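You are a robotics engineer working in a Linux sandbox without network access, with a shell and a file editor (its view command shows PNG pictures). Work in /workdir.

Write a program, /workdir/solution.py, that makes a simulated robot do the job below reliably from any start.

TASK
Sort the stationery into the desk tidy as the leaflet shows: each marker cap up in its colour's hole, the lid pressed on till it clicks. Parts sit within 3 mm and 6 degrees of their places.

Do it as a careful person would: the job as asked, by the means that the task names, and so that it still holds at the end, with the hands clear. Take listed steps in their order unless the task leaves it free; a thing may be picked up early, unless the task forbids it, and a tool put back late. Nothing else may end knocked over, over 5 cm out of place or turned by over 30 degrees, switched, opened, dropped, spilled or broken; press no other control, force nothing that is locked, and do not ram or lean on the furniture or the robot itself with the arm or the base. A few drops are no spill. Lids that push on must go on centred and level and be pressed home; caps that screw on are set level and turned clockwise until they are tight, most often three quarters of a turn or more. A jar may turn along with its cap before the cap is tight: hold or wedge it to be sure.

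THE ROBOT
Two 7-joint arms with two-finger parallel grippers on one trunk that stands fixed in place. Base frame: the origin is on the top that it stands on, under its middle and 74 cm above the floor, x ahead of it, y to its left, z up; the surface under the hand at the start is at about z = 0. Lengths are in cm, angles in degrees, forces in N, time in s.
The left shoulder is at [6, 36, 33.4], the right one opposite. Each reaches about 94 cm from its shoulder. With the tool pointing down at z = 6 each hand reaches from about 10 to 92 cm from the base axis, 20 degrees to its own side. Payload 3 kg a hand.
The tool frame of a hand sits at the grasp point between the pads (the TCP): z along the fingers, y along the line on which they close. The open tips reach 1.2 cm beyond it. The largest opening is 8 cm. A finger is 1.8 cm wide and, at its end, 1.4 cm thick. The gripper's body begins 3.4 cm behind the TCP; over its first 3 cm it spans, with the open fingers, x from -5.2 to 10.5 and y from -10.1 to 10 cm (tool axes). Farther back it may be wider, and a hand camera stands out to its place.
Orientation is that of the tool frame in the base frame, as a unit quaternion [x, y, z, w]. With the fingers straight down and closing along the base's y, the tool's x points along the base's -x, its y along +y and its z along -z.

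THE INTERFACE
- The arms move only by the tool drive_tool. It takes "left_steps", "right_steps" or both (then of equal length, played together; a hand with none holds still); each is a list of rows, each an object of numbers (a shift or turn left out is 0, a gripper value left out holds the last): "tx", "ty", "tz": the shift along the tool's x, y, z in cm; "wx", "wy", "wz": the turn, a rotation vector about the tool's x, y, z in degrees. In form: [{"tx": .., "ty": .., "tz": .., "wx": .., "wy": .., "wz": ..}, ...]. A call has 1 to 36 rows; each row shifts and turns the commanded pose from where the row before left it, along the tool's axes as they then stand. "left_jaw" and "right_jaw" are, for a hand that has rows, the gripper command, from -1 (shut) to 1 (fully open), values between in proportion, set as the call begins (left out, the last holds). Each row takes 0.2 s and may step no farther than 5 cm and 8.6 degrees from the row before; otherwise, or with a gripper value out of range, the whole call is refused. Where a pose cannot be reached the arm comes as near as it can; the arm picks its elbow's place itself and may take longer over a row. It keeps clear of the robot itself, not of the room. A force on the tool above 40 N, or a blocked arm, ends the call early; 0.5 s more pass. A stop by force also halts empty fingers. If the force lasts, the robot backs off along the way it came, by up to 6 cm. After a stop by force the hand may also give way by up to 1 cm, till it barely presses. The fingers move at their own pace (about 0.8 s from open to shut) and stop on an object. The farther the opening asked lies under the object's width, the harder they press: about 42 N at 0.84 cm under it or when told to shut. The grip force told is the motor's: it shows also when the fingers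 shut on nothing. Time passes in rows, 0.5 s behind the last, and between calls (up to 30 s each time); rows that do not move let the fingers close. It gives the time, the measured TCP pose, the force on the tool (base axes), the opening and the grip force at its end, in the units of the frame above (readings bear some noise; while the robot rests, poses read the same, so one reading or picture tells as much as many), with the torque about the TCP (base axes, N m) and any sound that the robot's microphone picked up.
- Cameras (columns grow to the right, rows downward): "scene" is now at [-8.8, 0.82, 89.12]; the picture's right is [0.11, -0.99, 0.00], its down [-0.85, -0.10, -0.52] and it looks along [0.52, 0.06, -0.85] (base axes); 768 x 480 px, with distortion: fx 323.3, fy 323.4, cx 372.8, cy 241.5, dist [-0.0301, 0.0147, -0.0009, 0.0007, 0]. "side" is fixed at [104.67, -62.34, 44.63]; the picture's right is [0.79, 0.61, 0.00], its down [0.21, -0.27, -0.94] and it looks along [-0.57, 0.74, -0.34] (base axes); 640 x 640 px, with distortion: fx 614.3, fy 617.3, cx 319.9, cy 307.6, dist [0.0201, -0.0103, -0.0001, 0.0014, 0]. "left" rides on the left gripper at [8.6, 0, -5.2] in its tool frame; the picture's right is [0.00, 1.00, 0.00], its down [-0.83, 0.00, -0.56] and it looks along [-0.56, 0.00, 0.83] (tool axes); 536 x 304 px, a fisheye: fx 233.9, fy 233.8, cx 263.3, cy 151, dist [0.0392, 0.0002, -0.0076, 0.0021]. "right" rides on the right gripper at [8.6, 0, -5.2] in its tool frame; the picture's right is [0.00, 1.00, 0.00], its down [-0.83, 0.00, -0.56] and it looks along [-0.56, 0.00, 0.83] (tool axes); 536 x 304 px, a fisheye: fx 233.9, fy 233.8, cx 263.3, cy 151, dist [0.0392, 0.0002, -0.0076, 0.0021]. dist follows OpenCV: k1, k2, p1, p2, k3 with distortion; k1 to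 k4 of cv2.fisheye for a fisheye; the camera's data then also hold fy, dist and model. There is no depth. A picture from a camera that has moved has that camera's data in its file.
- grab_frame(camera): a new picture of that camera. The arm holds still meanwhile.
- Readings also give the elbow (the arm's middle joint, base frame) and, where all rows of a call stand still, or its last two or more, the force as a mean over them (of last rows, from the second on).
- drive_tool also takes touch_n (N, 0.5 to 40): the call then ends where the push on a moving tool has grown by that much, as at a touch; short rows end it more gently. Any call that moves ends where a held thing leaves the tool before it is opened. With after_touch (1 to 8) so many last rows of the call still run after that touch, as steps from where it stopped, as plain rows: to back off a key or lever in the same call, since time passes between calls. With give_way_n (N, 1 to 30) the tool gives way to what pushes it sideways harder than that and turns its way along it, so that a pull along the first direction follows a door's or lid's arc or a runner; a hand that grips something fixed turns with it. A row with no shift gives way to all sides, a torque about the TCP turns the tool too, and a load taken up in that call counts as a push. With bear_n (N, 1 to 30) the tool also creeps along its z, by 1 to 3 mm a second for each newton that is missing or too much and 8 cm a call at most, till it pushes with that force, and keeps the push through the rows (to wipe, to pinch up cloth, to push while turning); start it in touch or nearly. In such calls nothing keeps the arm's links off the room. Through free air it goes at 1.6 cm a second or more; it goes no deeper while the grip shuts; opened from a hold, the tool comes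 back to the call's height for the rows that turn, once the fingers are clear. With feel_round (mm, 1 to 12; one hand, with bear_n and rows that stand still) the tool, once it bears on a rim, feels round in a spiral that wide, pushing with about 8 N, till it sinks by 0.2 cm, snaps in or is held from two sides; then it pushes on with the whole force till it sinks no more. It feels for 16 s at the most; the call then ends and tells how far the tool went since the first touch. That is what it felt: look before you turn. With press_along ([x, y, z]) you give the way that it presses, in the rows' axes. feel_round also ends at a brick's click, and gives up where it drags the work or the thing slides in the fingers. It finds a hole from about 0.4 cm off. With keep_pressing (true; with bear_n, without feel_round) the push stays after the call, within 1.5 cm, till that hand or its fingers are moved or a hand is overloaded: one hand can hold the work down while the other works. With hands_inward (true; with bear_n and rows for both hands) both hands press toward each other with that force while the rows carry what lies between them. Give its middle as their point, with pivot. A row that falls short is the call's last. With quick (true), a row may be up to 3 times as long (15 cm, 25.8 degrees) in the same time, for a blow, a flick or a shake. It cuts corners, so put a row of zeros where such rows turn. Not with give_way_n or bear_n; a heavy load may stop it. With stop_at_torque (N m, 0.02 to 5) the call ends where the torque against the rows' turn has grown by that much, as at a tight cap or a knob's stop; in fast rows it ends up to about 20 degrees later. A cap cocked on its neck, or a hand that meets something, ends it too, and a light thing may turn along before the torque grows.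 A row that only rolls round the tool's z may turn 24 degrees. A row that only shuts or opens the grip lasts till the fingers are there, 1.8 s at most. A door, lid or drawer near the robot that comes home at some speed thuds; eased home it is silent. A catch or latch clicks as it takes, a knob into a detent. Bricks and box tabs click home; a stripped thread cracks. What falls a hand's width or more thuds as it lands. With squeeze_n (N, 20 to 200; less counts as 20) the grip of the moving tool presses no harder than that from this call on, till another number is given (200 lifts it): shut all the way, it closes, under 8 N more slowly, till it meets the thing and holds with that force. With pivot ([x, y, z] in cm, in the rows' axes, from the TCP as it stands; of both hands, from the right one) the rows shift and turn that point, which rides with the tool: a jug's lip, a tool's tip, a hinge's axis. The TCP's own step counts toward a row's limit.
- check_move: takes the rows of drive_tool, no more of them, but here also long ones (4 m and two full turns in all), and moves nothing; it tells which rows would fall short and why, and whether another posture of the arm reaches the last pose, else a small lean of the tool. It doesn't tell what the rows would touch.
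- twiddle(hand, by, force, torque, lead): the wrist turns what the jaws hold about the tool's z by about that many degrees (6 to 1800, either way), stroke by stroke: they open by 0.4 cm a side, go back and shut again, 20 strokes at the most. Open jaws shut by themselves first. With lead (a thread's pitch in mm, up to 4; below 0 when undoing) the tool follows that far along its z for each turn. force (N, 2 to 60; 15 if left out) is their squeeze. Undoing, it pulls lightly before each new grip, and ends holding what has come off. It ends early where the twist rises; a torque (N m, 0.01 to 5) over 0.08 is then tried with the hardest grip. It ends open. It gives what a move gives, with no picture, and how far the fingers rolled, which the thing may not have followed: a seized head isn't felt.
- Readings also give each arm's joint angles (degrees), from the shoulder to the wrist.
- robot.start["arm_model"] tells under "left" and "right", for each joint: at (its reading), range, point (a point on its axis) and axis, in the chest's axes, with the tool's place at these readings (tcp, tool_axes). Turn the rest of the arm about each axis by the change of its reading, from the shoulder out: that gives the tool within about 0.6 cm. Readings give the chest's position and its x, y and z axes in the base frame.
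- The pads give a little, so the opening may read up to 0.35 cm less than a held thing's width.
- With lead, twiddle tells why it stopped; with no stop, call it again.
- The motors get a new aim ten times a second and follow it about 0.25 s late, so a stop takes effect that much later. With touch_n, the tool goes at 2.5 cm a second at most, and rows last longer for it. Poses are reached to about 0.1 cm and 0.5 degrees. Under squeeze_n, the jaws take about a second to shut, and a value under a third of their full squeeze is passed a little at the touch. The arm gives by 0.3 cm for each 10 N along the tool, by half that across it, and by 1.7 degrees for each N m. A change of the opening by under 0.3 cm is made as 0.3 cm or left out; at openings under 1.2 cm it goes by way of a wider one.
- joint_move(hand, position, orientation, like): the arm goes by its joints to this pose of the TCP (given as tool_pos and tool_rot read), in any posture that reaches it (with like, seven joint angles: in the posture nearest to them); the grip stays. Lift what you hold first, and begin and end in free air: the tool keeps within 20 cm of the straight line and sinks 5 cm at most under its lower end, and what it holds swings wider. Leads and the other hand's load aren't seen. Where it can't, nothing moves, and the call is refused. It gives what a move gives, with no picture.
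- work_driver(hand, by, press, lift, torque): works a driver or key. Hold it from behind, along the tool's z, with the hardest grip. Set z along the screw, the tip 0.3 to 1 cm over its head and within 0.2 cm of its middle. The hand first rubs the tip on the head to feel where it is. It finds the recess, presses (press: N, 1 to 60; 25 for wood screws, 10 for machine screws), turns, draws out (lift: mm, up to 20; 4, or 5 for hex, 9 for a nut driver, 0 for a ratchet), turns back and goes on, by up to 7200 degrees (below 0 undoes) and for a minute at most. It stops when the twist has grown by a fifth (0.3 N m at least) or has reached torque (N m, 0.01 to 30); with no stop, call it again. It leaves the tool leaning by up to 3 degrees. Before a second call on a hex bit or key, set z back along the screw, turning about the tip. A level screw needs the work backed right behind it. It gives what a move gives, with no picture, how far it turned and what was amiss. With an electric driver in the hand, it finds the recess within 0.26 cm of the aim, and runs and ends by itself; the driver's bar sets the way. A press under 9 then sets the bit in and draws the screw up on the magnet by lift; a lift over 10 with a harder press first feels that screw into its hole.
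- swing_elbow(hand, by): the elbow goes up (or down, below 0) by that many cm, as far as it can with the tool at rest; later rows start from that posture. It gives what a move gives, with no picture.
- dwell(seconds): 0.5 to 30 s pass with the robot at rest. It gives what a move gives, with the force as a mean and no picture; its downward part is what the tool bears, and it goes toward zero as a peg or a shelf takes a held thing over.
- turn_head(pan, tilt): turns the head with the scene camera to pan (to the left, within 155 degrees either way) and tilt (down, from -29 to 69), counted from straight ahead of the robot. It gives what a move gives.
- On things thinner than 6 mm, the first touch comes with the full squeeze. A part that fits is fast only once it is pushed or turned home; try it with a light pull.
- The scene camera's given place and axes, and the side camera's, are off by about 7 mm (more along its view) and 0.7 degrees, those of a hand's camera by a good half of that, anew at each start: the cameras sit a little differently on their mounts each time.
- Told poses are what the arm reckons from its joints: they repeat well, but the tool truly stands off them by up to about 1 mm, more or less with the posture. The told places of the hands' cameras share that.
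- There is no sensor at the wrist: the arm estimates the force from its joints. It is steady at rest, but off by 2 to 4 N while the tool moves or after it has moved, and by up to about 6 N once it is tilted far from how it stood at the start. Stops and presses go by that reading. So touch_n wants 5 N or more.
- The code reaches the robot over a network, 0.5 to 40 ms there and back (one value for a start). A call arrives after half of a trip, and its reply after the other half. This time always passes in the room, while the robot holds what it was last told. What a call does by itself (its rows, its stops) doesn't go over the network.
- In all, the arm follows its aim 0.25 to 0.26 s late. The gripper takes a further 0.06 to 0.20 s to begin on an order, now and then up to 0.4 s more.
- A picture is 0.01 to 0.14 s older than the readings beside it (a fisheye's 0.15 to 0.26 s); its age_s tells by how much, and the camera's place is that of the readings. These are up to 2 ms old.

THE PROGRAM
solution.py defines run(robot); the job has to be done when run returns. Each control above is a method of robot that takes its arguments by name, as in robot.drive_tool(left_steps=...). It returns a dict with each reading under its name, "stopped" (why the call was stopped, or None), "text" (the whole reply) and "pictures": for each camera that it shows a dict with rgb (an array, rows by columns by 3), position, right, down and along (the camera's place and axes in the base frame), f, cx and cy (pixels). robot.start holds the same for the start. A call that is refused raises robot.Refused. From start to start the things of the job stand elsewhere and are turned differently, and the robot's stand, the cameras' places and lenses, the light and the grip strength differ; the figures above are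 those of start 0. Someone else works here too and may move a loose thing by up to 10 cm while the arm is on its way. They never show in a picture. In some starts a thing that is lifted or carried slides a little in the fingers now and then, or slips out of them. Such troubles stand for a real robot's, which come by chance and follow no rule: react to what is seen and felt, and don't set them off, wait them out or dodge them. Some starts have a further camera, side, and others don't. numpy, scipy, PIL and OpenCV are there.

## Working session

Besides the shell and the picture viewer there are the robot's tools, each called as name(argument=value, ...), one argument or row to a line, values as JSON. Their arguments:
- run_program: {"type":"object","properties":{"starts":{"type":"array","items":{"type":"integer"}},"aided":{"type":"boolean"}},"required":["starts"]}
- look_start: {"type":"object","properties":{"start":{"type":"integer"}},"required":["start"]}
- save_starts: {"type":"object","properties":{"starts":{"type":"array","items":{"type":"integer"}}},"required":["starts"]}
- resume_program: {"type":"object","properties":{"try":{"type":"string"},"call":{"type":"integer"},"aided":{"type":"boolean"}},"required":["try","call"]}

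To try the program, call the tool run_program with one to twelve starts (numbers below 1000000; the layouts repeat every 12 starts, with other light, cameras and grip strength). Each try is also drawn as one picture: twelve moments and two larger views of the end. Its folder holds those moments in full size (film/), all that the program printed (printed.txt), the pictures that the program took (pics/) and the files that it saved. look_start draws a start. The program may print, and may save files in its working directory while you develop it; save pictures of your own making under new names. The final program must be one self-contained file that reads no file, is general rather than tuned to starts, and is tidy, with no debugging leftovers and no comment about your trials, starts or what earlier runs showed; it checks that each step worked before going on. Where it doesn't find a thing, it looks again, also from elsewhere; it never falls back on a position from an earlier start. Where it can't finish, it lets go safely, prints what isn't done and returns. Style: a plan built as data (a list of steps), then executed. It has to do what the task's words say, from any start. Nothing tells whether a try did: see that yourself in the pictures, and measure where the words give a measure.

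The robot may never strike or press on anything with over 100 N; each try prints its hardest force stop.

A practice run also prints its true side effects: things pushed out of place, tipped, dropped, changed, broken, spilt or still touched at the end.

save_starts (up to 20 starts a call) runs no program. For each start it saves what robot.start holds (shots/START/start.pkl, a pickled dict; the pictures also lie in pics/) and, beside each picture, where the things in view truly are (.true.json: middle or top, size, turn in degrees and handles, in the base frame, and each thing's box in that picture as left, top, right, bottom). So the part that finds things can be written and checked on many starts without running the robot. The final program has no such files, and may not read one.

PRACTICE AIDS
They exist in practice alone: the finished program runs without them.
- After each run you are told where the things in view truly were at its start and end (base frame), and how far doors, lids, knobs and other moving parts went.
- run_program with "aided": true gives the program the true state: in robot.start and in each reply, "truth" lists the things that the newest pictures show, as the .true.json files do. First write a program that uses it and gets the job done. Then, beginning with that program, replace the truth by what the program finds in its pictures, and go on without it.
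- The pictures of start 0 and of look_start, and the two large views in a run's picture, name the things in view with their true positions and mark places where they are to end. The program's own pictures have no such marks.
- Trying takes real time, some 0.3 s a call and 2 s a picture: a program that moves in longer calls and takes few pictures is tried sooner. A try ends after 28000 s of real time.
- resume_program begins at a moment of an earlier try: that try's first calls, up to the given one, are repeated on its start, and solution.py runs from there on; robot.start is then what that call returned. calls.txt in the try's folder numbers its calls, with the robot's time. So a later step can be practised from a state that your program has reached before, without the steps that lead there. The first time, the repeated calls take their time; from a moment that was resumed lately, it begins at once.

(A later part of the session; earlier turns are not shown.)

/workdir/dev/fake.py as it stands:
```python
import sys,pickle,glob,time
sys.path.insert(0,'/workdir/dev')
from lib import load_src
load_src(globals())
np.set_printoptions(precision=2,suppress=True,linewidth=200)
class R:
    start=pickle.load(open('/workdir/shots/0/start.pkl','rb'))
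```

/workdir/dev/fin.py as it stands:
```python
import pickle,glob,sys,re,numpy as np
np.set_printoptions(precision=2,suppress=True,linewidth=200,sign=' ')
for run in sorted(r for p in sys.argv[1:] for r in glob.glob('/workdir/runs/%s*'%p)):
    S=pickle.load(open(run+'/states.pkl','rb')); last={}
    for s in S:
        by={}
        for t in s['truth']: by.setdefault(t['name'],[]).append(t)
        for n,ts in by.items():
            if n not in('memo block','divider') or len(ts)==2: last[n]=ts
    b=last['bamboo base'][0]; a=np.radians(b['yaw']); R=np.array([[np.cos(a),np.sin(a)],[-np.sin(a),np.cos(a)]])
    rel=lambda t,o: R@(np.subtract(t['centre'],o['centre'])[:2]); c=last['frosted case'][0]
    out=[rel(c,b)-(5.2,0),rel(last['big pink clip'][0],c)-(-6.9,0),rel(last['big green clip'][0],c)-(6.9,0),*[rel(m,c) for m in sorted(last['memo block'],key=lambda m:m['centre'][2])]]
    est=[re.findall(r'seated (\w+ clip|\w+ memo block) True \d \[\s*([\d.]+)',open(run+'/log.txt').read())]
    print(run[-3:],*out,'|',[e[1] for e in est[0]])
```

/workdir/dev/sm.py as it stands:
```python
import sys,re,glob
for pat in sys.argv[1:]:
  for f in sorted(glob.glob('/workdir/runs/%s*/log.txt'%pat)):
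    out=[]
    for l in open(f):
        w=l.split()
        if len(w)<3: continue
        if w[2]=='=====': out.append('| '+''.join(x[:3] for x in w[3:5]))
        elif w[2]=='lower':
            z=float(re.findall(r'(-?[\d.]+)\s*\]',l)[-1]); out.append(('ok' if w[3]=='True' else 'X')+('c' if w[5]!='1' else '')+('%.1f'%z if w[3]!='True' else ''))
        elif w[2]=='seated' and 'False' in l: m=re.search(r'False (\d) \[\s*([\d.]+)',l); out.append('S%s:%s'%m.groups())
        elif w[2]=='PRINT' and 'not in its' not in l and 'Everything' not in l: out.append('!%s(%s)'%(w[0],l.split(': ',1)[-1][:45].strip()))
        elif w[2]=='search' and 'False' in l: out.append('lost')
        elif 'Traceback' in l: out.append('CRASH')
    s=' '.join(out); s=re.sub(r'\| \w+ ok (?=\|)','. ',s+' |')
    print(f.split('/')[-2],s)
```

run_program(
  starts=[220,221,222,223,224,225,226,227,228,229,230,231],
  aided=true,
)

```text
start 220: the program ran to its end; ended at 1380 s after 797 calls; force stops 0; side effects: none; picture: runs/032_start220/film.png
truly, at the start (base frame, cm): bamboo base middle [46.5, 11.8, 1.8], turned 90.0 degrees; mesh pot middle [40.3, -14.1, 5.4], turned -163.0 degrees; marker grid middle [54.5, -13.7, 3.1], turned 170.0 degrees; red flipchart marker middle [62.8, -6.9, 1.7], turned 96.0 degrees; black flipchart marker middle [62.7, -0.7, 1.7], turned -94.0 degrees; green flipchart marker middle [62.6, 5.1, 1.7], turned 83.0 degrees; blue flipchart marker middle [62.6, 10.8, 1.7], turned 94.0 degrees; frosted case middle [46.0, 36.8, 3.2], turned -178.0 degrees; divider middle [48.0, -26.7, 3.4], turned 90.0 degrees; memo block middle [67.2, 19.2, 1.8], turned -91.0 degrees; divider middle [48.0, -22.7, 3.4], turned 90.0 degrees; memo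 block middle [64.5, 28.3, 1.8], turned 104.0 degrees; big pink clip middle [65.0, -16.2, 1.4], turned 160.0 degrees; big green clip middle [64.5, 39.8, 1.4], turned 25.0 degrees; frosted lid middle [46.0, 50.0, 2.3], turned 180.0 degrees; slotted block middle [48.0, -24.7, 1.7], turned 90.0 degrees
truly, at the end (base frame, cm): bamboo base middle [46.6, 11.9, 1.8], turned 90.0 degrees; mesh pot middle [46.7, 0.2, 6.4], turned -180.0 degrees; marker grid middle [46.7, 0.2, 10.9], turned 90.0 degrees; red flipchart marker middle [48.5, -1.5, 9.1], turned 45.0 degrees; black flipchart marker middle [44.9, -1.5, 9.1], turned 0.0 degrees; green flipchart marker middle [48.5, 2.0, 9.1], turned 112.0 degrees; blue flipchart marker middle [45.0, 1.9, 9.1], turned -180.0 degrees; frosted case middle [46.5, 17.2, 4.2], turned 90.0 degrees; divider middle [46.6, 13.4, 4.3], turned -90.0 degrees; memo block middle [46.5, 17.1, 4.9], turned -90.0 degrees; divider middle [46.5, 20.9, 4.3], turned -90.0 degrees; memo block middle [46.5, 17.1, 3.2], turned 90.0 degrees; big pink clip middle [46.6, 10.3, 2.8], turned 90.0 degrees; big green clip middle [46.5, 24.1, 2.8], turned 90.0 degrees; frosted lid middle [46.5, 17.2, 7.1], turned 90.0 degrees; slotted block middle [48.0, -24.8, 1.7], turned 90.0 degrees
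Everything is in its place.

start 221: the program ran to its end; ended at 1544 s after 878 calls; force stops 0; side effects: none; picture: runs/032_start221/film.png
truly, at the start (base frame, cm): bamboo base middle [46.5, 11.8, 1.8], turned 90.0 degrees; mesh pot middle [42.5, -13.2, 5.4], turned 98.0 degrees; marker grid middle [54.5, -13.7, 3.1], turned 170.0 degrees; red flipchart marker middle [62.8, -6.9, 1.7], turned 96.0 degrees; black flipchart marker middle [62.7, -0.7, 1.7], turned -94.0 degrees; green flipchart marker middle [62.6, 5.1, 1.7], turned 83.0 degrees; blue flipchart marker middle [62.6, 10.8, 1.7], turned 94.0 degrees; frosted case middle [46.0, 36.8, 3.2], turned -178.0 degrees; divider middle [48.0, -26.7, 3.4], turned 90.0 degrees; memo block middle [64.5, 24.1, 1.8], turned -74.0 degrees; divider middle [48.0, -22.7, 3.4], turned 90.0 degrees; memo block middle [65.2, 32.1, 1.8], turned 101.0 degrees; big pink clip middle [65.0, -16.2, 1.4], turned 160.0 degrees; big green clip middle [68.7, 42.3, 1.2], turned 75.0 degrees; frosted lid middle [46.0, 50.0, 2.3], turned -180.0 degrees; slotted block middle [48.0, -24.7, 1.7], turned 90.0 degrees
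truly, at the end (base frame, cm): bamboo base middle [46.6, 11.8, 1.8], turned 90.0 degrees; mesh pot middle [46.6, 0.1, 6.4], turned 90.0 degrees; marker grid middle [46.6, 0.1, 10.9], turned 90.0 degrees; red flipchart marker middle [48.3, -1.7, 9.1], turned 44.0 degrees; black flipchart marker middle [44.8, -1.6, 9.1], turned 0.0 degrees; green flipchart marker middle [48.3, 1.8, 9.1], turned 113.0 degrees; blue flipchart marker middle [44.9, 1.8, 9.1], turned -179.0 degrees; frosted case middle [46.6, 17.1, 4.2], turned 90.0 degrees; divider middle [46.6, 13.3, 4.3], turned -90.0 degrees; memo block middle [46.5, 17.0, 3.2], turned -90.0 degrees; divider middle [46.6, 20.8, 4.3], turned -90.0 degrees; memo block middle [46.6, 17.0, 4.9], turned 90.0 degrees; big pink clip middle [46.6, 10.2, 2.8], turned 90.0 degrees; big green clip middle [46.6, 23.8, 2.8], turned 90.0 degrees; frosted lid middle [46.6, 17.1, 7.1], turned -90.0 degrees; slotted block middle [48.0, -24.7, 1.7], turned 90.0 degrees
pink clip: not in its place
lid: stopped in row 4 (left hand): the held thing left the tool; the commanded pose is now the measured one
Everything is in its place.

start 222: the program ran to its end; ended at 1488 s after 837 calls; force stops 0; side effects: none; picture: runs/032_start222/film.png
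truly, at the start (base frame, cm): bamboo base middle [46.5, 11.8, 1.8], turned 90.0 degrees; mesh pot middle [42.5, -13.2, 5.4], turned 98.0 degrees; marker grid middle [54.5, -13.7, 3.1], turned 170.0 degrees; red flipchart marker middle [62.8, -6.9, 1.7], turned 96.0 degrees; black flipchart marker middle [62.7, -0.7, 1.7], turned -94.0 degrees; green flipchart marker middle [62.6, 5.1, 1.7], turned 83.0 degrees; blue flipchart marker middle [62.6, 10.8, 1.7], turned 94.0 degrees; frosted case middle [46.0, 36.8, 3.2], turned -178.0 degrees; divider middle [48.0, -26.7, 3.4], turned 90.0 degrees; memo block middle [65.7, 20.4, 1.8], turned 87.0 degrees; divider middle [48.0, -22.7, 3.4], turned 90.0 degrees; memo block middle [64.5, 28.3, 1.8], turned 104.0 degrees; big pink clip middle [65.0, -16.2, 1.4], turned 160.0 degrees; big green clip middle [64.5, 39.8, 1.4], turned 25.0 degrees; frosted lid middle [46.0, 50.0, 2.3], turned 180.0 degrees; slotted block middle [48.0, -24.7, 1.7], turned 90.0 degrees
truly, at the end (base frame, cm): bamboo base middle [46.6, 11.9, 1.8], turned 90.0 degrees; mesh pot middle [46.6, 0.1, 6.4], turned 91.0 degrees; marker grid middle [46.6, 0.1, 10.9], turned 90.0 degrees; red flipchart marker middle [48.5, -1.7, 9.1], turned 45.0 degrees; black flipchart marker middle [44.9, -1.7, 9.1], turned 0.0 degrees; green flipchart marker middle [48.3, 1.8, 9.1], turned 114.0 degrees; blue flipchart marker middle [44.9, 1.8, 9.1], turned -179.0 degrees; frosted case middle [46.6, 17.1, 4.2], turned 90.0 degrees; divider middle [46.6, 13.4, 4.3], turned -90.0 degrees; memo block middle [46.7, 17.1, 3.2], turned 90.0 degrees; divider middle [46.6, 20.9, 4.3], turned -89.0 degrees; memo block middle [46.7, 17.0, 4.9], turned 90.0 degrees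; big pink clip middle [46.6, 10.1, 2.8], turned 90.0 degrees; big green clip middle [46.5, 24.0, 2.8], turned 91.0 degrees; frosted lid middle [46.6, 17.1, 7.1], turned 90.0 degrees; slotted block middle [48.0, -24.7, 1.7], turned 90.0 degrees
Everything is in its place.

start 223: the program ran to its end; ended at 1579 s after 890 calls; force stops 0; side effects: none; picture: runs/032_start223/film.png
truly, at the start (base frame, cm): bamboo base middle [45.0, 15.3, 1.8], turned -103.0 degrees; mesh pot middle [42.5, -8.2, 5.4], turned 98.0 degrees; marker grid middle [54.5, -8.7, 3.1], turned 170.0 degrees; red flipchart marker middle [62.8, -1.9, 1.7], turned 96.0 degrees; black flipchart marker middle [62.7, 4.4, 1.7], turned -94.0 degrees; green flipchart marker middle [62.6, 10.1, 1.7], turned 83.0 degrees; blue flipchart marker middle [62.6, 15.9, 1.7], turned 94.0 degrees; frosted case middle [46.0, 41.8, 3.2], turned -178.0 degrees; divider middle [48.0, -21.7, 3.4], turned 90.0 degrees; memo block middle [67.7, 23.6, 1.8], turned -3.0 degrees; divider middle [48.0, -17.7, 3.4], turned 90.0 degrees; memo block middle [69.2, 34.1, 1.8], turned -172.0 degrees; big pink clip middle [65.0, -11.2, 1.4], turned 160.0 degrees; big green clip middle [64.5, 44.9, 1.4], turned 25.0 degrees; frosted lid middle [46.0, 55.0, 2.3], turned -180.0 degrees; slotted block middle [48.0, -19.7, 1.7], turned 90.0 degrees
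truly, at the end (base frame, cm): bamboo base middle [45.0, 15.1, 1.8], turned -103.0 degrees; mesh pot middle [47.5, 26.6, 6.4], turned 77.0 degrees; marker grid middle [47.5, 26.6, 10.9], turned -103.0 degrees; red flipchart marker middle [46.2, 28.7, 9.1], turned 168.0 degrees; black flipchart marker middle [49.6, 27.9, 9.1], turned 123.0 degrees; green flipchart marker middle [45.3, 25.3, 9.1], turned -13.0 degrees; blue flipchart marker middle [48.8, 24.5, 9.1], turned 54.0 degrees; frosted case middle [43.8, 10.0, 4.2], turned 77.0 degrees; divider middle [44.6, 13.7, 4.3], turned -103.0 degrees; memo block middle [43.8, 10.0, 4.9], turned 77.0 degrees; divider middle [43.0, 6.4, 4.3], turned -103.0 degrees; memo block middle [43.8, 10.1, 3.2], turned -103.0 degrees; big pink clip middle [45.4, 16.8, 2.8], turned -103.0 degrees; big green clip middle [42.3, 3.2, 2.8], turned -103.0 degrees; frosted lid middle [43.8, 10.0, 7.1], turned 77.0 degrees; slotted block middle [48.0, -19.6, 1.7], turned 90.0 degrees
grid: not in its place
pink clip: not in its place
Everything is in its place.

start 224: the program ran to its end; ended at 1689 s after 955 calls; force stops 0; side effects: none; picture: runs/032_start224/film.png
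truly, at the start (base frame, cm): bamboo base middle [46.5, 11.8, 1.8], turned 90.0 degrees; mesh pot middle [42.5, -13.2, 5.4], turned 98.0 degrees; marker grid middle [54.5, -13.7, 3.1], turned 170.0 degrees; red flipchart marker middle [62.8, -6.9, 1.7], turned 96.0 degrees; black flipchart marker middle [62.7, -0.7, 1.7], turned -94.0 degrees; green flipchart marker middle [62.6, 5.1, 1.7], turned 83.0 degrees; blue flipchart marker middle [62.6, 10.8, 1.7], turned 94.0 degrees; frosted case middle [46.0, 36.8, 3.2], turned -178.0 degrees; divider middle [48.0, -26.7, 3.4], turned 90.0 degrees; memo block middle [68.1, 19.0, 1.8], turned -7.0 degrees; divider middle [48.0, -22.7, 3.4], turned 90.0 degrees; memo block middle [59.8, 24.0, 1.8], turned -163.0 degrees; big pink clip middle [65.0, -16.2, 1.4], turned 160.0 degrees; big green clip middle [64.5, 39.8, 1.4], turned 25.0 degrees; frosted lid middle [36.0, 50.5, 2.3], turned 179.0 degrees; stationery board middle [52.5, 12.8, 0.5], turned 90.0 degrees
truly, at the end (base frame, cm): bamboo base middle [46.7, 11.9, 1.8], turned 90.0 degrees; mesh pot middle [46.6, 0.1, 6.4], turned 90.0 degrees; marker grid middle [46.6, 0.1, 10.9], turned 90.0 degrees; red flipchart marker middle [48.4, -1.7, 9.1], turned 44.0 degrees; black flipchart marker middle [44.7, -1.6, 9.1], turned 0.0 degrees; green flipchart marker middle [48.3, 1.8, 9.1], turned 113.0 degrees; blue flipchart marker middle [44.8, 1.8, 9.1], turned 178.0 degrees; frosted case middle [46.7, 17.2, 4.2], turned 90.0 degrees; divider middle [46.7, 13.4, 4.3], turned -90.0 degrees; memo block middle [46.7, 17.2, 4.9], turned 90.0 degrees; divider middle [46.7, 20.9, 4.3], turned -90.0 degrees; memo block middle [46.7, 17.0, 3.2], turned -89.0 degrees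; big pink clip middle [46.7, 10.2, 2.8], turned 90.0 degrees; big green clip middle [46.6, 24.0, 2.8], turned 91.0 degrees; frosted lid middle [46.7, 17.2, 7.1], turned 90.0 degrees; slotted block middle [48.0, -24.9, 1.7], turned 90.0 degrees
second memo block: stopped in row 7 (left hand): the held thing left the tool; the commanded pose is now the measured one
pink clip: not in its place
Everything is in its place.

start 225: the program ran to its end; ended at 1459 s after 837 calls; force stops 0; side effects: none; picture: runs/032_start225/film.png
truly, at the start (base frame, cm): bamboo base middle [46.5, 11.8, 1.8], turned 90.0 degrees; mesh pot middle [37.1, -14.5, 5.4], turned 21.0 degrees; marker grid middle [54.5, -13.7, 3.1], turned 170.0 degrees; red flipchart marker middle [62.8, -6.9, 1.7], turned 96.0 degrees; black flipchart marker middle [62.7, -0.6, 1.7], turned -94.0 degrees; green flipchart marker middle [62.6, 5.1, 1.7], turned 83.0 degrees; blue flipchart marker middle [62.6, 10.9, 1.7], turned 94.0 degrees; frosted case middle [46.0, 36.8, 3.2], turned -178.0 degrees; divider middle [48.0, -26.7, 3.4], turned 90.0 degrees; memo block middle [56.8, 26.4, 1.8], turned -177.0 degrees; divider middle [48.0, -22.7, 3.4], turned 90.0 degrees; memo block middle [69.5, 27.6, 1.8], turned 166.0 degrees; big pink clip middle [65.0, -16.2, 1.4], turned 160.0 degrees; big green clip middle [64.5, 39.9, 1.4], turned 25.0 degrees; frosted lid middle [46.0, 50.0, 2.3], turned -180.0 degrees; slotted block middle [48.0, -24.7, 1.7], turned 90.0 degrees
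truly, at the end (base frame, cm): bamboo base middle [46.6, 11.8, 1.8], turned 90.0 degrees; mesh pot middle [46.6, 0.1, 6.4], turned 0.0 degrees; marker grid middle [46.6, 0.1, 10.9], turned 90.0 degrees; red flipchart marker middle [48.5, -1.8, 9.1], turned 44.0 degrees; black flipchart marker middle [44.9, -1.7, 9.1], turned 0.0 degrees; green flipchart marker middle [48.3, 1.8, 9.1], turned 114.0 degrees; blue flipchart marker middle [44.9, 1.8, 9.1], turned -180.0 degrees; frosted case middle [46.7, 17.1, 4.2], turned 90.0 degrees; divider middle [46.7, 13.3, 4.3], turned -90.0 degrees; memo block middle [46.7, 17.0, 4.9], turned -90.0 degrees; divider middle [46.7, 20.8, 4.3], turned -90.0 degrees; memo block middle [46.7, 17.1, 3.2], turned -90.0 degrees; big pink clip middle [46.7, 10.2, 2.8], turned 92.0 degrees; big green clip middle [46.7, 23.9, 2.8], turned 90.0 degrees; frosted lid middle [46.7, 17.1, 7.1], turned 90.0 degrees; slotted block middle [48.0, -24.7, 1.7], turned 90.0 degrees
Everything is in its place.

start 226: the program ran to its end; ended at 1686 s after 958 calls; force stops 0; side effects: none; picture: runs/032_start226/film.png
truly, at the start (base frame, cm): bamboo base middle [46.5, 11.8, 1.8], turned 90.0 degrees; mesh pot middle [33.4, -16.0, 5.3], turned 157.0 degrees; marker grid middle [54.5, -13.7, 3.1], turned 170.0 degrees; red flipchart marker middle [62.8, -6.9, 1.7], turned 96.0 degrees; black flipchart marker middle [62.7, -0.7, 1.7], turned -94.0 degrees; green flipchart marker middle [62.6, 5.1, 1.7], turned 83.0 degrees; blue flipchart marker middle [62.6, 10.8, 1.7], turned 94.0 degrees; frosted case middle [46.0, 36.8, 3.2], turned -178.0 degrees; divider middle [48.0, -26.7, 3.4], turned 90.0 degrees;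 memo block middle [63.5, 18.8, 1.8], turned 81.0 degrees; divider middle [48.0, -22.7, 3.4], turned 90.0 degrees; memo block middle [66.5, 28.1, 1.8], turned 76.0 degrees; big pink clip middle [65.0, -16.2, 1.4], turned 160.0 degrees; big green clip middle [64.5, 39.8, 1.4], turned 25.0 degrees; frosted lid middle [46.0, 50.0, 2.3], turned -180.0 degrees; slotted block middle [48.0, -24.7, 1.7], turned 90.0 degrees
truly, at the end (base frame, cm): bamboo base middle [46.6, 11.7, 1.8], turned 90.0 degrees; mesh pot middle [46.7, 0.0, 6.4], turned 90.0 degrees; marker grid middle [46.7, 0.0, 10.9], turned 90.0 degrees; red flipchart marker middle [48.6, -1.7, 9.1], turned 44.0 degrees; black flipchart marker middle [45.0, -1.7, 9.1], turned -1.0 degrees; green flipchart marker middle [48.4, 1.8, 9.1], turned 113.0 degrees; blue flipchart marker middle [45.0, 1.7, 9.1], turned -180.0 degrees; frosted case middle [46.5, 17.0, 4.2], turned 90.0 degrees; divider middle [46.5, 13.2, 4.3], turned -90.0 degrees; memo block middle [46.5, 17.0, 3.2], turned 90.0 degrees; divider middle [46.5, 20.7, 4.3], turned 90.0 degrees; memo block middle [46.6, 16.9, 4.9], turned 90.0 degrees; big pink clip middle [46.6, 10.2, 2.8], turned 90.0 degrees; big green clip middle [46.4, 23.8, 2.8], turned 91.0 degrees; frosted lid middle [46.5, 17.0, 7.1], turned 90.0 degrees; slotted block middle [48.0, -24.5, 1.7], turned 91.0 degrees
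second divider: stopped in row 5 (right hand): the held thing left the tool; the commanded pose is now the measured one
second memo block: not in its place
Everything is in its place.

start 227: the program ran to its end; ended at 1393 s after 799 calls; force stops 0; side effects: none; picture: runs/032_start227/film.png
truly, at the start (base frame, cm): bamboo base middle [41.5, 11.8, 1.8], turned 90.0 degrees; mesh pot middle [35.1, -12.1, 5.4], turned -59.0 degrees; marker grid middle [49.5, -13.7, 3.1], turned 170.0 degrees; red flipchart marker middle [57.8, -6.9, 1.7], turned 96.0 degrees; black flipchart marker middle [57.7, -0.6, 1.7], turned -94.0 degrees; green flipchart marker middle [57.6, 5.1, 1.7], turned 83.0 degrees; blue flipchart marker middle [57.6, 10.9, 1.7], turned 94.0 degrees; frosted case middle [41.0, 36.8, 3.2], turned -178.0 degrees; divider middle [43.0, -26.7, 3.4], turned 90.0 degrees; memo block middle [58.5, 18.8, 1.8], turned 81.0 degrees; divider middle [43.0, -22.7, 3.4], turned 90.0 degrees; memo block middle [63.4, 29.2, 1.8], turned -107.0 degrees; big pink clip middle [60.0, -16.2, 1.4], turned 160.0 degrees; big green clip middle [59.5, 39.9, 1.4], turned 25.0 degrees; frosted lid middle [41.0, 50.0, 2.3], turned -180.0 degrees; slotted block middle [43.0, -24.7, 1.7], turned 90.0 degrees
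truly, at the end (base frame, cm): bamboo base middle [41.6, 11.8, 1.8], turned 90.0 degrees; mesh pot middle [41.7, 0.1, 6.4], turned -90.0 degrees; marker grid middle [41.7, 0.1, 10.9], turned 90.0 degrees; red flipchart marker middle [43.5, -1.7, 9.1], turned 45.0 degrees; black flipchart marker middle [39.9, -1.6, 9.1], turned 0.0 degrees; green flipchart marker middle [43.4, 1.8, 9.1], turned 113.0 degrees; blue flipchart marker middle [40.0, 1.8, 9.1], turned -180.0 degrees; frosted case middle [41.5, 16.9, 4.2], turned 90.0 degrees; divider middle [41.5, 13.2, 4.3], turned -90.0 degrees; memo block middle [41.6, 16.9, 3.2], turned 90.0 degrees; divider middle [41.5, 20.7, 4.3], turned -90.0 degrees; memo block middle [41.5, 17.0, 4.9], turned -90.0 degrees; big pink clip middle [41.6, 10.1, 2.8], turned 90.0 degrees; big green clip middle [41.5, 23.9, 2.8], turned 90.0 degrees; frosted lid middle [41.5, 16.9, 7.1], turned 90.0 degrees; slotted block middle [43.0, -24.7, 1.7], turned 90.0 degrees
Everything is in its place.

start 228: the program ran to its end; ended at 1416 s after 794 calls; force stops 0; side effects: none; picture: runs/032_start228/film.png
truly, at the start (base frame, cm): bamboo base middle [41.5, 11.8, 1.8], turned 90.0 degrees; mesh pot middle [32.1, -22.6, 5.4], turned 175.0 degrees; marker grid middle [49.5, -13.7, 3.1], turned 170.0 degrees; red flipchart marker middle [57.8, -6.9, 1.7], turned 96.0 degrees; black flipchart marker middle [57.7, -0.7, 1.7], turned -94.0 degrees; green flipchart marker middle [57.6, 5.1, 1.7], turned 83.0 degrees; blue flipchart marker middle [57.6, 10.8, 1.7], turned 94.0 degrees; frosted case middle [41.0, 36.8, 3.2], turned -178.0 degrees; divider middle [43.0, -26.7, 3.4], turned 90.0 degrees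; memo block middle [58.5, 18.8, 1.8], turned 81.0 degrees; divider middle [43.0, -22.7, 3.4], turned 90.0 degrees; memo block middle [59.5, 28.3, 1.8], turned 104.0 degrees; big pink clip middle [60.0, -16.2, 1.4], turned 160.0 degrees; big green clip middle [59.5, 39.8, 1.4], turned 25.0 degrees; frosted lid middle [41.0, 50.0, 2.3], turned 180.0 degrees; stationery board middle [47.5, 12.8, 0.5], turned 90.0 degrees
truly, at the end (base frame, cm): bamboo base middle [41.5, 11.6, 1.8], turned 89.0 degrees; mesh pot middle [41.3, -0.1, 6.4], turned -1.0 degrees; marker grid middle [41.3, -0.1, 10.9], turned 89.0 degrees; red flipchart marker middle [43.2, -1.9, 9.1], turned 45.0 degrees; black flipchart marker middle [39.5, -1.8, 9.1], turned 0.0 degrees; green flipchart marker middle [43.0, 1.6, 9.1], turned 113.0 degrees; blue flipchart marker middle [39.7, 1.6, 9.1], turned 179.0 degrees; frosted case middle [41.5, 16.8, 4.2], turned 89.0 degrees; divider middle [41.4, 13.1, 4.3], turned -91.0 degrees; memo block middle [41.5, 16.9, 3.2], turned 89.0 degrees; divider middle [41.5, 20.6, 4.3], turned -91.0 degrees; memo block middle [41.5, 16.7, 4.9], turned 89.0 degrees; big pink clip middle [41.4, 10.1, 2.8], turned 89.0 degrees; big green clip middle [41.7, 23.7, 2.8], turned 89.0 degrees; frosted lid middle [41.5, 16.8, 7.1], turned 89.0 degrees; slotted block middle [43.0, -24.7, 1.7], turned 90.0 degrees
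Everything is in its place.

start 229: the program ran to its end; ended at 1458 s after 836 calls; force stops 0; side effects: none; picture: runs/032_start229/film.png
truly, at the start (base frame, cm): bamboo base middle [46.5, 11.8, 1.8], turned 90.0 degrees; mesh pot middle [41.5, -11.7, 5.4], turned 86.0 degrees; marker grid middle [54.5, -13.7, 3.1], turned 170.0 degrees; red flipchart marker middle [62.8, -6.9, 1.7], turned 96.0 degrees; black flipchart marker middle [62.7, -0.7, 1.7], turned -94.0 degrees; green flipchart marker middle [62.6, 5.1, 1.7], turned 83.0 degrees; blue flipchart marker middle [62.6, 10.8, 1.7], turned 94.0 degrees; frosted case middle [46.0, 36.8, 3.2], turned -178.0 degrees; divider middle [48.0, -26.7, 3.4], turned 90.0 degrees; memo block middle [63.5, 18.8, 1.8], turned 81.0 degrees; divider middle [48.0, -22.7, 3.4], turned 90.0 degrees; memo block middle [63.6, 29.3, 1.8], turned 145.0 degrees; big pink clip middle [65.0, -16.2, 1.4], turned 160.0 degrees; big green clip middle [64.5, 39.8, 1.4], turned 25.0 degrees; frosted lid middle [46.0, 50.0, 2.3], turned 180.0 degrees; slotted block middle [48.0, -24.7, 1.7], turned 90.0 degrees
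truly, at the end (base frame, cm): bamboo base middle [46.7, 11.7, 1.8], turned 90.0 degrees; mesh pot middle [46.7, -0.1, 6.4], turned 90.0 degrees; marker grid middle [46.6, 0.0, 10.9], turned 90.0 degrees; red flipchart marker middle [48.4, -1.8, 9.1], turned 45.0 degrees; black flipchart marker middle [44.8, -1.7, 9.1], turned 0.0 degrees; green flipchart marker middle [48.3, 1.8, 9.1], turned 113.0 degrees; blue flipchart marker middle [44.9, 1.7, 9.1], turned -180.0 degrees; frosted case middle [46.6, 16.8, 4.2], turned 90.0 degrees; divider middle [46.6, 13.1, 4.3], turned -90.0 degrees; memo block middle [46.5, 16.7, 3.2], turned 90.0 degrees; divider middle [46.6, 20.6, 4.3], turned -90.0 degrees; memo block middle [46.6, 16.9, 4.9], turned -90.0 degrees; big pink clip middle [46.6, 9.9, 2.8], turned 90.0 degrees; big green clip middle [46.6, 23.6, 2.8], turned 90.0 degrees; frosted lid middle [46.6, 16.8, 7.1], turned 90.0 degrees; slotted block middle [48.0, -24.9, 1.7], turned 90.0 degrees
pink clip: not in its place
Everything is in its place.

start 230: the program ran to its end; ended at 1552 s after 891 calls; force stops 0; side effects: none; picture: runs/032_start230/film.png
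truly, at the start (base frame, cm): bamboo base middle [46.5, 16.8, 1.8], turned 90.0 degrees; mesh pot middle [42.5, -8.2, 5.4], turned 98.0 degrees; marker grid middle [54.5, -8.7, 3.1], turned 170.0 degrees; red flipchart marker middle [62.8, -1.9, 1.7], turned 96.0 degrees; black flipchart marker middle [62.7, 4.3, 1.7], turned -94.0 degrees; green flipchart marker middle [62.6, 10.1, 1.7], turned 83.0 degrees; blue flipchart marker middle [62.6, 15.8, 1.7], turned 94.0 degrees; frosted case middle [46.0, 41.8, 3.2], turned -178.0 degrees; divider middle [48.0, -21.7, 3.4], turned 90.0 degrees; memo block middle [60.8, 21.7, 1.8], turned 96.0 degrees; divider middle [48.0, -17.7, 3.4], turned 90.0 degrees; memo block middle [67.3, 34.1, 1.8], turned -134.0 degrees; big pink clip middle [65.0, -11.2, 1.4], turned 160.0 degrees; big green clip middle [64.5, 44.8, 1.4], turned 25.0 degrees; frosted lid middle [46.0, 55.0, 2.3], turned 180.0 degrees; stationery board middle [52.5, 17.8, 0.5], turned 90.0 degrees
truly, at the end (base frame, cm): bamboo base middle [46.7, 16.7, 1.8], turned 90.0 degrees; mesh pot middle [46.6, 4.9, 6.4], turned 90.0 degrees; marker grid middle [46.6, 5.0, 10.9], turned 90.0 degrees; red flipchart marker middle [48.3, 3.2, 9.1], turned 45.0 degrees; black flipchart marker middle [44.7, 3.2, 9.1], turned 0.0 degrees; green flipchart marker middle [48.5, 6.8, 9.1], turned 113.0 degrees; blue flipchart marker middle [44.7, 6.6, 9.1], turned 179.0 degrees; frosted case middle [46.6, 21.9, 4.2], turned 90.0 degrees; divider middle [46.6, 18.2, 4.3], turned -90.0 degrees; memo block middle [46.7, 21.9, 3.2], turned -90.0 degrees; divider middle [46.6, 25.6, 4.3], turned -90.0 degrees; memo block middle [46.8, 21.8, 4.9], turned -90.0 degrees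; big pink clip middle [46.6, 14.9, 2.8], turned 90.0 degrees; big green clip middle [46.5, 28.8, 2.8], turned 89.0 degrees; frosted lid middle [46.6, 21.9, 7.1], turned 90.0 degrees; slotted block middle [48.0, -19.8, 1.7], turned 89.0 degrees
pink clip: not in its place
Everything is in its place.

start 231: the program ran to its end; ended at 1389 s after 807 calls; force stops 0; side effects: none; picture: runs/032_start231/film.png
truly, at the start (base frame, cm): bamboo base middle [46.5, 11.8, 1.8], turned 90.0 degrees; mesh pot middle [34.9, -19.2, 5.4], turned 107.0 degrees; marker grid middle [54.5, -13.7, 3.1], turned 170.0 degrees; red flipchart marker middle [62.8, -6.9, 1.7], turned 96.0 degrees; black flipchart marker middle [62.7, -0.6, 1.7], turned -94.0 degrees; green flipchart marker middle [62.6, 5.1, 1.7], turned 83.0 degrees; blue flipchart marker middle [62.6, 10.9, 1.7], turned 94.0 degrees; frosted case middle [46.0, 36.8, 3.2], turned -178.0 degrees; divider middle [48.0, -26.7, 3.4], turned 90.0 degrees; memo block middle [63.5, 18.8, 1.8], turned 81.0 degrees; divider middle [48.0, -22.7, 3.4], turned 90.0 degrees; memo block middle [64.5, 28.3, 1.8], turned 104.0 degrees; big pink clip middle [65.0, -16.2, 1.4], turned 160.0 degrees; big green clip middle [64.5, 39.9, 1.4], turned 25.0 degrees; frosted lid middle [46.0, 50.0, 2.3], turned -180.0 degrees; slotted block middle [48.0, -24.7, 1.7], turned 90.0 degrees
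truly, at the end (base frame, cm): bamboo base middle [46.7, 11.9, 1.8], turned 90.0 degrees; mesh pot middle [46.7, 0.1, 6.4], turned 90.0 degrees; marker grid middle [46.7, 0.2, 10.9], turned 90.0 degrees; red flipchart marker middle [48.5, -1.6, 9.1], turned 44.0 degrees; black flipchart marker middle [44.8, -1.6, 9.1], turned 0.0 degrees; green flipchart marker middle [48.4, 1.9, 9.1], turned 112.0 degrees; blue flipchart marker middle [45.0, 1.9, 9.1], turned 179.0 degrees; frosted case middle [46.7, 17.0, 4.2], turned 90.0 degrees; divider middle [46.8, 13.2, 4.3], turned -90.0 degrees; memo block middle [46.7, 17.0, 3.2], turned 90.0 degrees; divider middle [46.8, 20.8, 4.3], turned -90.0 degrees; memo block middle [46.7, 17.0, 4.9], turned 89.0 degrees; big pink clip middle [46.8, 10.3, 2.8], turned 89.0 degrees; big green clip middle [46.6, 23.9, 2.8], turned 91.0 degrees; frosted lid middle [46.7, 17.0, 7.1], turned 90.0 degrees; slotted block middle [48.0, -24.8, 1.7], turned 90.0 degrees
Everything is in its place.
```

```bash
cd /workdir && python3 dev/sm.py 032 && python3 dev/fin.py 032 2>&1 | tail -20; grep -n "hand over\|handed\|choose second div\|confirm" runs/032_start226/log.txt | cut -c1-220
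```

```text
032_start220 | pot Xc0.5 okc . . . . . | cas okc . . . . . . . |
032_start221 | pot okc . . . . . | cas okc . . . . | pincli ok S3:0.19 . | lid !782(stopped in row 4 (left hand): the held thing) ok |
032_start222 | pot okc . . . . . | cas okc . . . . . . . |
032_start223 | pot okc | gri ok S3:0.19 ok . . . . | cas okc . . . . | pincli ok S3:0.26 . . |
032_start224 | pot lost okc . | gremar X8.7 X8.7 Xc8.7 okc . . . | cas okc . . . | secmem !664(stopped in row 7 (left hand): the held thing) ok | pincli ok S3:0.19 . . |
032_start225 | pot okc . . . . . | cas okc . . . . . . . |
032_start226 | pot okc . . . . . | cas okc . | secdiv !523(stopped in row 5 (right hand): the held thing) ok . | secmem ok S3:0.19 . . . |
032_start227 | pot okc . . . . . | cas okc . . . . . . . |
032_start228 | pot okc . . . . . | cas okc . . . . . . . |
032_start229 | pot okc . . . . . | cas okc . . . . | pincli ok S3:0.18 . . |
032_start230 | pot okc . | gremar X8.7 ok . . . | cas okc . . . . | pincli ok S3:0.2 . . |
032_start231 | pot okc . . . . . | cas okc . . . . . . . |
220 [ 0.1  0.1] [ 0.  -0.1] [ 0.  0.] [-0.1 -0. ] [-0.1 -0. ] | ['0.01', '0.04', '0.14', '0.04']
221 [ 0.1  0. ] [-0. -0.] [-0.2  0. ] [-0.1  0.1] [-0.1 -0. ] | ['0.05', '0.09', '0.09', '0.13']
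222 [ 0.  0.] [-0.1 -0. ] [-0.   0.1] [ 0.  -0.1] [-0.1 -0.1] | ['0.06', '0.13', '0.12', '0.07']
223 [ 0.04 -0.02] [-0.09  0.03] [ 0.06  0.07] [-0.1  -0.02] [ 0.  0.] | ['0.11', '0.08', '0.1', '0.17']
224 [ 0.1  0. ] [-0.1 -0. ] [-0.1  0.1] [-0.2 -0. ] [ 0.  0.] | ['0.13', '0.05', '0.08', '0.05']
225 [ 0.1 -0.1] [-0. -0.] [-0.1  0. ] [ 0.  0.] [-0.1 -0. ] | ['0.02', '0.03', '0.08', '0.05']
226 [ 0.1  0.1] [ 0.1 -0.1] [-0.1  0.1] [ 0.  0.] [-0.1 -0.1] | ['0.06', '0.03', '0.11', '0.07']
227 [-0.1  0.1] [ 0.1 -0.1] [ 0.1  0. ] [ 0.  -0.1] [ 0.1  0. ] | ['0.07', '0.08', '0.1', '0.04']
228 [-0.    0.09] [ 0.2  -0.02] [ 0.   -0.08] [ 0.1  0. ] [-0.1 -0. ] | ['0.04', '0.12', '0.08', '0.03']
229 [-0.1  0.1] [ 0. -0.] [-0.1  0. ] [-0.1  0.1] [ 0.1  0. ] | ['0.08', '0.06', '0.09', '0.07']
230 [-0.   0.1] [-0.1 -0. ] [ 0.   0.1] [ 0.  -0.1] [-0.1 -0.2] | ['0.04', '0.16', '0.04', '0.16']
231 [-0.1  0. ] [ 0.2 -0.1] [-0.   0.1] [ 0.  0.] [ 0.  0.] | ['0.07', '0.08', '0.15', '0.05']
208: 508  884.3  choose second divider right 1 [0.  0.  3.5] 0.2 tilt 0 [ 15.  18.   2. 147.  -3.  14.  19.]
225: 551  973.7   confirm second divider True [ 47.99 -22.77   1.61] y90.3 l4.0 TRUE d[ 0.07 -0.03  0.16] dy0.3 tilt3
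229: 563  992.4  choose second divider left 0 [0.  0.  3.5] 0.2 tilt 4 [  44.   51.   12.   86.  -11.   41. -120.]
248: 622 1124.4   confirm second divider True [ 47.85 -22.54   2.4 ] y90.4 l0.0 TRUE d[-0.05  0.06  0.95] dy0.4 tilt3
252: 634 1143.2  choose second divider right 0 [0.  0.  3.5] 0.2 tilt 0 [  11.   17.    6.  148.   -6.   16. -158.]
```

```bash
cd /workdir && sed -n 208,275p runs/032_start226/log.txt | grep -v travel | cut -c1-250; echo; grep -n "===== green marker" runs/032_start224/log.txt; awk '/===== green marker/,/===== blue/' runs/032_start224/log.txt | grep -v travel | cut -c1-260
```

```text
 508  884.3  choose second divider right 1 [0.  0.  3.5] 0.2 tilt 0 [ 15.  18.   2. 147.  -3.  14.  19.]
 512  898.0    jaws 1.9 1.85 [ 48.02 -22.81  11.87]
 513  898.0   search second divider True [ 48.01 -22.69   1.39] y89.9 l0.0 [(1.51, 0.92), (1.46, 0.92), (0.68, 0.25), (0.63, 0.22)] TRUE d[ 0.01  0.01 -0.06] dy-0.1 tilt0
 513  898.0  approach [ 48.01 -22.69   1.39] y89.9 l0.0 [0. 0. 0. 0. 0. 0.] TRUE d[ 0.01  0.01 -0.06] dy-0.1 tilt0
 521  910.5    jaws 0 0.16 [ 47.96 -22.72   4.82]
 523  913.3    stop stopped in row 5 (right hand): the held thing left the tool; the commanded pose is now the measured one [] [47.91, -22.76, 11.01] [-0.5, 0.3, 1.7] 0.0 [-1.0, 7.9, 17.5, 148.8, -6.5, 24.0, 22.1]
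 523  913.3 PRINT second divider: stopped in row 5 (right hand): the held thing left the tool; the commanded pose is now the measured one
 525  916.3    jaws 1.3 1.3 [ 47.91 -22.76  11.  ]
 530  923.6    jaws 8 8.01 [ 48.91 -22.81  17.32]
 539  934.6   hunt second divider [(array([ 48. , -22.6,   4.2]), 5), (array([ 47.8, -22.6,   7.1]), 42), (array([36.5, -7.7,  7.2]), 57)] [(1.06, 0.73)]
 551  973.7   confirm second divider True [ 47.99 -22.77   1.61] y90.3 l4.0 TRUE d[ 0.07 -0.03  0.16] dy0.3 tilt3
 563  992.4  choose second divider left 0 [0.  0.  3.5] 0.2 tilt 4 [  44.   51.   12.   86.  -11.   41. -120.]
 570 1017.0    jaws 1.9 1.87 [ 47.84 -22.05  12.19]
 571 1017.0   search second divider True [ 47.99 -22.75   1.61] y90.5 l4.0 [(1.4, 0.79), (1.19, 0.63), (1.34, 0.79), (0.79, 0.41)] TRUE d[ 0.08 -0.02  0.16] dy0.5 tilt3
 586 1043.7   hunt second divider [(array([ 47.9, -22.6,   4.3]), 1), (array([ 47.7, -22.6,   7.1]), 46), (array([36.3, -8. ,  7.5]), 53)] [(1.05, 0.73)]
 622 1124.4   confirm second divider True [ 47.85 -22.54   2.4 ] y90.4 l0.0 TRUE d[-0.05  0.06  0.95] dy0.4 tilt3
 634 1143.2  choose second divider right 0 [0.  0.  3.5] 0.2 tilt 0 [  11.   17.    6.  148.   -6.   16. -158.]
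 638 1152.8    jaws 1.9 1.9 [ 47.92 -22.59  12.94]
 639 1152.8   search second divider True [ 48.08 -22.5    2.4 ] y90.4 l0.0 [(1.32, 0.75), (1.26, 0.74), (0.77, 0.34), (0.98, 0.58)] TRUE d[0.18 0.1  0.95] dy0.4 tilt3
 639 1152.8  approach [ 48.08 -22.5    2.4 ] y90.4 l0.0 [0. 0. 0. 0. 0. 0.] TRUE d[0.18 0.1  0.95] dy0.4 tilt3
 647 1165.3    jaws 0 0.1 [ 48.06 -22.49   5.95]
 653 1176.7   line_up grip [-0.01 -0.03  0.77 -0.27 -0.03 -0.04] [ 0.9   0.92 18.  ] TRUE d[0.11 0.09 0.26] dy-0.4 tilt0 | parent [ 0.91  0.84 76.  ] TRUE d[-0.06 -0.14 -0.03] dy0.6 tilt0 drift [ 0.01  0.17  0.12  0.05  0.12 -0.35]
 658 1182.1   line_up grip [-0.   -0.04  0.72 -0.55  0.01  0.06] [ 0.8  0.9 18. ] TRUE d[0.07 0.09 0.38] dy0.1 tilt0 | parent [ 0.96  0.92 56.  ] TRUE d[-0.06 -0.14 -0.03] dy0.6 tilt0 drift [ 0.06  0.16  0.14  0.08  0.28 -0.47]
 662 1190.1    stop touch [] [46.56, 20.79, 6.88] [-2.3, 0.1, 2.0] 0.1 
 662 1190.1   lower True entry 1 height 0.00 [0.05 0.06 0.25]
 663 1192.0    jaws 1.3 1.3 [46.56 20.79  6.87]
 672 1213.0    jaws 8 8.01 [48.93 20.72 14.78]
 681 1223.5  seated second divider True 3 [0.05 0.41] [ 0.02  0.02  0.    0.   -0.01 -0.2 ] [  0.73   0.66 156.  ] TRUE d[-0.08 -0.22 -0.08] dy0.3 tilt0
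 681 1223.5 ===== first memo block
 681 1223.5  choose first memo block left 1 [0.   0.   2.05] 5.05 tilt 0 [ 14.  37.   3. 114.  -3.  28.  10.]
 685 1240.0    jaws 6.4 6.4 [63.46 18.76  9.94]
 686 1240.0   search first memo block True [63.46 18.75  0.89] y80.9 l0.0 [(1.53, 0.87), (1.49, 0.87)] TRUE d[-0.04 -0.05 -0.06] dy-0.1 tilt0
 686 1240.0  approach [63.46 18.75  0.89] y80.9 l0.0 [0. 0. 0. 0. 0. 0.] TRUE d[-0.04 -0.05 -0.06] dy-0.1 tilt0

85: 187  329.4 ===== green marker
 187  329.4 ===== green marker
 187  329.4  choose green marker left 0 [ 0.   -0.4  11.35] 1.65 tilt 0 [ 26.  39.   4. 113.  -5.  28.  27.]
 194  351.2    jaws 3.2 3.26 [58.14  5.65  9.13]
 195  351.2   search green marker True [69.38  4.33  1.76] y83.0 l90.0 [(1.47, 0.92), (1.41, 0.91), (0.96, 0.59), (0.95, 0.59)] TRUE d[0.08 0.05 0.05] dy-0.0 tilt90
 195  351.2  approach [69.38  4.33  1.76] y83.0 l90.0 [0. 0. 0. 0. 0. 0.] TRUE d[0.08 0.05 0.05] dy-0.0 tilt90
 202  361.5    stop touch [] [58.11, 5.67, 2.14] [0.6, -1.5, 3.1] 3.26 
 204  364.9    jaws 0 1.61 [58.14  5.67  2.23]
 210  375.3   line_up grip [-0.28  0.02  0.21 -0.25  0.1   0.13] [ 0.96  0.45 24.  ] TRUE d[ 0.41  0.21 -0.22] dy-0.3 tilt26 | parent [  0.94   0.77 207.  ] TRUE d[ 0.06 -0.08 -0.06] dy0.2 tilt0 drift [-0.01  0.02 -0.02 -0.02 -0.09 -0.04]
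 213  379.3   line_up grip [-0.23 -0.    0.25  0.11  0.18  0.18] [ 0.98  0.29 26.  ] TRUE d[ 0.22  0.13 -0.35] dy0.2 tilt4 | parent [0.87 0.8  4.  ] TRUE d[ 0.06 -0.08 -0.06] dy0.2 tilt0 drift [-0.01  0.02 -0.02 -0.02 -0.09 -0.04]
 219  389.1    stop touch [] [49.17, 2.35, 22.56] [5.3, 0.9, 5.4] 1.61 
 219  389.1   lower False entry 1 height 0.00 [0.04 0.04 8.73]
 224  394.9   line_up grip [-0.24 -0.    0.24 -0.05  0.16  0.11] [ 0.97  0.47 26.  ] TRUE d[ 0.39  0.15 -0.19] dy-0.3 tilt26 | parent [  0.93   0.77 207.  ] TRUE d[ 0.06 -0.08 -0.06] dy0.2 tilt0 drift [ 0.   -0.01 -0.   -0.01 -0.07  0.01]
 230  402.1   line_up grip [-0.23  0.    0.22  0.22  0.14  0.15] [ 0.97  0.3  25.  ] TRUE d[ 0.25  0.12 -0.26] dy-0.1 tilt4 | parent [0.82 0.8  4.  ] TRUE d[ 0.06 -0.08 -0.06] dy0.2 tilt0 drift [ 0.   -0.01 -0.   -0.01 -0.07  0.01]
 231  406.4    stop touch [] [49.18, 2.3, 22.54] [4.9, -0.8, 4.4] 1.61 
 231  406.4   lower False entry 1 height 0.00 [0.07 0.04 8.7 ]
 236  412.1   line_up grip [-0.2  -0.01  0.22  0.46  0.17  0.07] [ 0.95  0.48 24.  ] TRUE d[ 0.32  0.18 -0.11] dy0.8 tilt26 | parent [  0.95   0.76 207.  ] TRUE d[ 0.06 -0.08 -0.06] dy0.2 tilt0 drift [-0.03 -0.01  0.   -0.04 -0.06 -0.04]
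 238  414.9   line_up grip [-0.23 -0.01  0.24  0.13  0.22  0.17] [ 0.98  0.29 26.  ] TRUE d[ 0.22  0.08 -0.35] dy0.5 tilt4 | parent [0.89 0.8  5.  ] TRUE d[ 0.06 -0.08 -0.06] dy0.2 tilt0 drift [-0.03 -0.01  0.   -0.04 -0.06 -0.04]
 245  425.9    stop touch [] [48.73, 2.18, 22.58] [5.4, 0.7, 5.8] 1.61 
 245  425.9   lower False entry 4 height 0.00 [-0.37 -0.1   8.73]
 250  431.6   line_up grip [-0.24  0.    0.22 -0.33  0.16  0.05] [ 0.97  0.47 24.  ] TRUE d[ 0.34  0.16 -0.13] dy-0.8 tilt26 | parent [  0.92   0.79 207.  ] TRUE d[ 0.06 -0.08 -0.06] dy0.2 tilt0 drift [-0.03 -0.   -0.   -0.03 -0.08 -0.04]
 256  438.9   line_up grip [-0.23 -0.01  0.24  0.18  0.22  0.18] [ 0.99  0.32 26.  ] TRUE d[ 0.27  0.11 -0.35] dy0.4 tilt4 | parent [0.81 0.8  5.  ] TRUE d[ 0.06 -0.08 -0.06] dy0.2 tilt0 drift [-0.03 -0.   -0.   -0.03 -0.08 -0.04]
 265  458.6   lower True entry 4 height 0.00 [-0.03  0.06 -0.21]
 266  460.5    jaws 2.2 2.2 [49.06  2.35 13.64]
 283  487.0  seated green marker True 3 [0.23 0.01] [ 0.03 -0.11 -0.   -0.    0.01  0.28] [ 0.64  0.79 97.  ] TRUE d[ 0.27 -0.02 -0.1 ] dy-0.5 tilt3
 283  487.0 ===== blue marker
```

```bash
cd /workdir && ls runs/032_start226/ | grep -i "div" ; cat dev/st.py; sed -n 1,40p dev/t22.py
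```

```text
o448_prefirstdivider.jpg
o462_hoverfirstdivider.jpg
o468_hoverfirstdivider.jpg
o492_donefirstdivider.jpg
o513_preseconddivider.jpg
o551_confirmseconddivider.jpg
o622_confirmseconddivider.jpg
o639_preseconddivider.jpg
o653_hoverseconddivider.jpg
o658_hoverseconddivider.jpg
o681_doneseconddivider.jpg
exec(open('/workdir/dev/off.py').read())
class Run:
    def __init__(s,run):
        s.run='/workdir/runs/'+run; s.states=pickle.load(open(s.run+'/states.pkl','rb'))
        s.files=[f for f in sorted(glob.glob(s.run+'/pics/*.png'),key=lambda f:int(os.path.basename(f).split('_')[0])) if '/000_' not in f]
        assert len(s.files)==len(s.states),(len(s.files),len(s.states))
        s.hs=hands()
    def view(s,k,mount=None):
        st=s.states[k]; h=s.hs[st['side']]; h.mount=st['mount'] if mount is None else mount
        v=mkview(s.files[k],s.hs,st['opening']); v.tool=st['tool']; h.pose=st['tool']; return v
    def room(s,k):
        room=Room()
        for n,(pose,side,grip,first,parent) in s.states[k]['things'].items():
            t=room[n]; t.pose=pose; t.hand=side and s.hs[side]; t.grip=grip; t.first_grip=first; t.parent=parent and room[parent]
        return room
    def at(s,call): return min(range(len(s.states)),key=lambda k:abs(s.states[k]['call']-call))
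    def survey(s):
        n=sum(st['things']['base'][0] is None for st in s.states); mounts={st['side']:st['mount'] for st in s.states[n:]}
        return [s.view(k,mounts.get(s.states[k]['side'])) for k in range(n)], s.room(n)
def crop(room,v,t,at=None,half=50,S=5,things=None):
    c=v.project(apply(t.seen_from(v),[t.shape.middle if at is None else at]))[0].astype(int); B=half+200
    im=cv2.copyMakeBorder(v.rgb[...,::-1],B,B,B,B,0)[c[1]+200:c[1]+200+2*half,c[0]+200:c[0]+200+2*half]
    im=cv2.resize(im,None,fx=S,fy=S,interpolation=cv2.INTER_CUBIC); im=np.clip(im*1.4,0,255).astype(np.uint8)
    for s in room.sights([v],things or [t],3):
        for p,m,tt in zip(s.pixel,*s.misses()):
            q=np.rint((p-c+half+.5)*S-.5).astype(int); cv2.circle(im,tuple(q.tolist()),2,(0,255,0) if tt>.3 and abs(m)<1 else (0,255,255) if tt>.3 else (255,0,255),-1)
    return im
def tile(ims,cols,out='/tmp/m.jpg'):
    while len(ims)%cols: ims.append(np.zeros_like(ims[0]))
    cv2.imwrite(out,np.vstack([np.hstack(ims[i:i+cols]) for i in range(0,len(ims),cols)]))
exec(open('/workdir/dev/fake.py').read())
def job_at(run,call):
    states=pickle.load(open('/workdir/runs/%s/states.pkl'%run,'rb')); st=min(states,key=lambda s:abs(s['call']-call))
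    j=Job(R())
    for n,(pose,side,grip,first,parent) in st['things'].items():
        t=j.room[n]; t.pose=pose; t.parent=parent and j.room[parent]
    return j
if __name__=='__main__':
    j=job_at('018_start154',76); st=PLAN[0]; t=j.room['pot']; print(t.pose)
    for k,g in enumerate(st.grasps):
        tool=t.pose@g.pose
        room=min(j.room.clearance(tool@shift(z=-b),g.wide,skip=[t]) for b in (0,2,4.5,7))
        print(k,'room %.1f'%room,[(h.side,round(j.effort(h,tool),1),None if h.chain.posture(tool) is None else h.chain.posture(tool).round().astype(int).tolist(),round(min([w[0] for w in j.ways_in(st,h,g,inverse(g.pose))],default=99),1)) for h in j.hands])
    h=j.hands[0]; goal=t.pose@st.grasps[0].pose@BACK; f=h.chain.posture(goal); print(f)
    for z in np.arange(goal[2,3],48,2.5): print(z,h.chain.solve(shift(z=z-goal[2,3])@goal,f))
```

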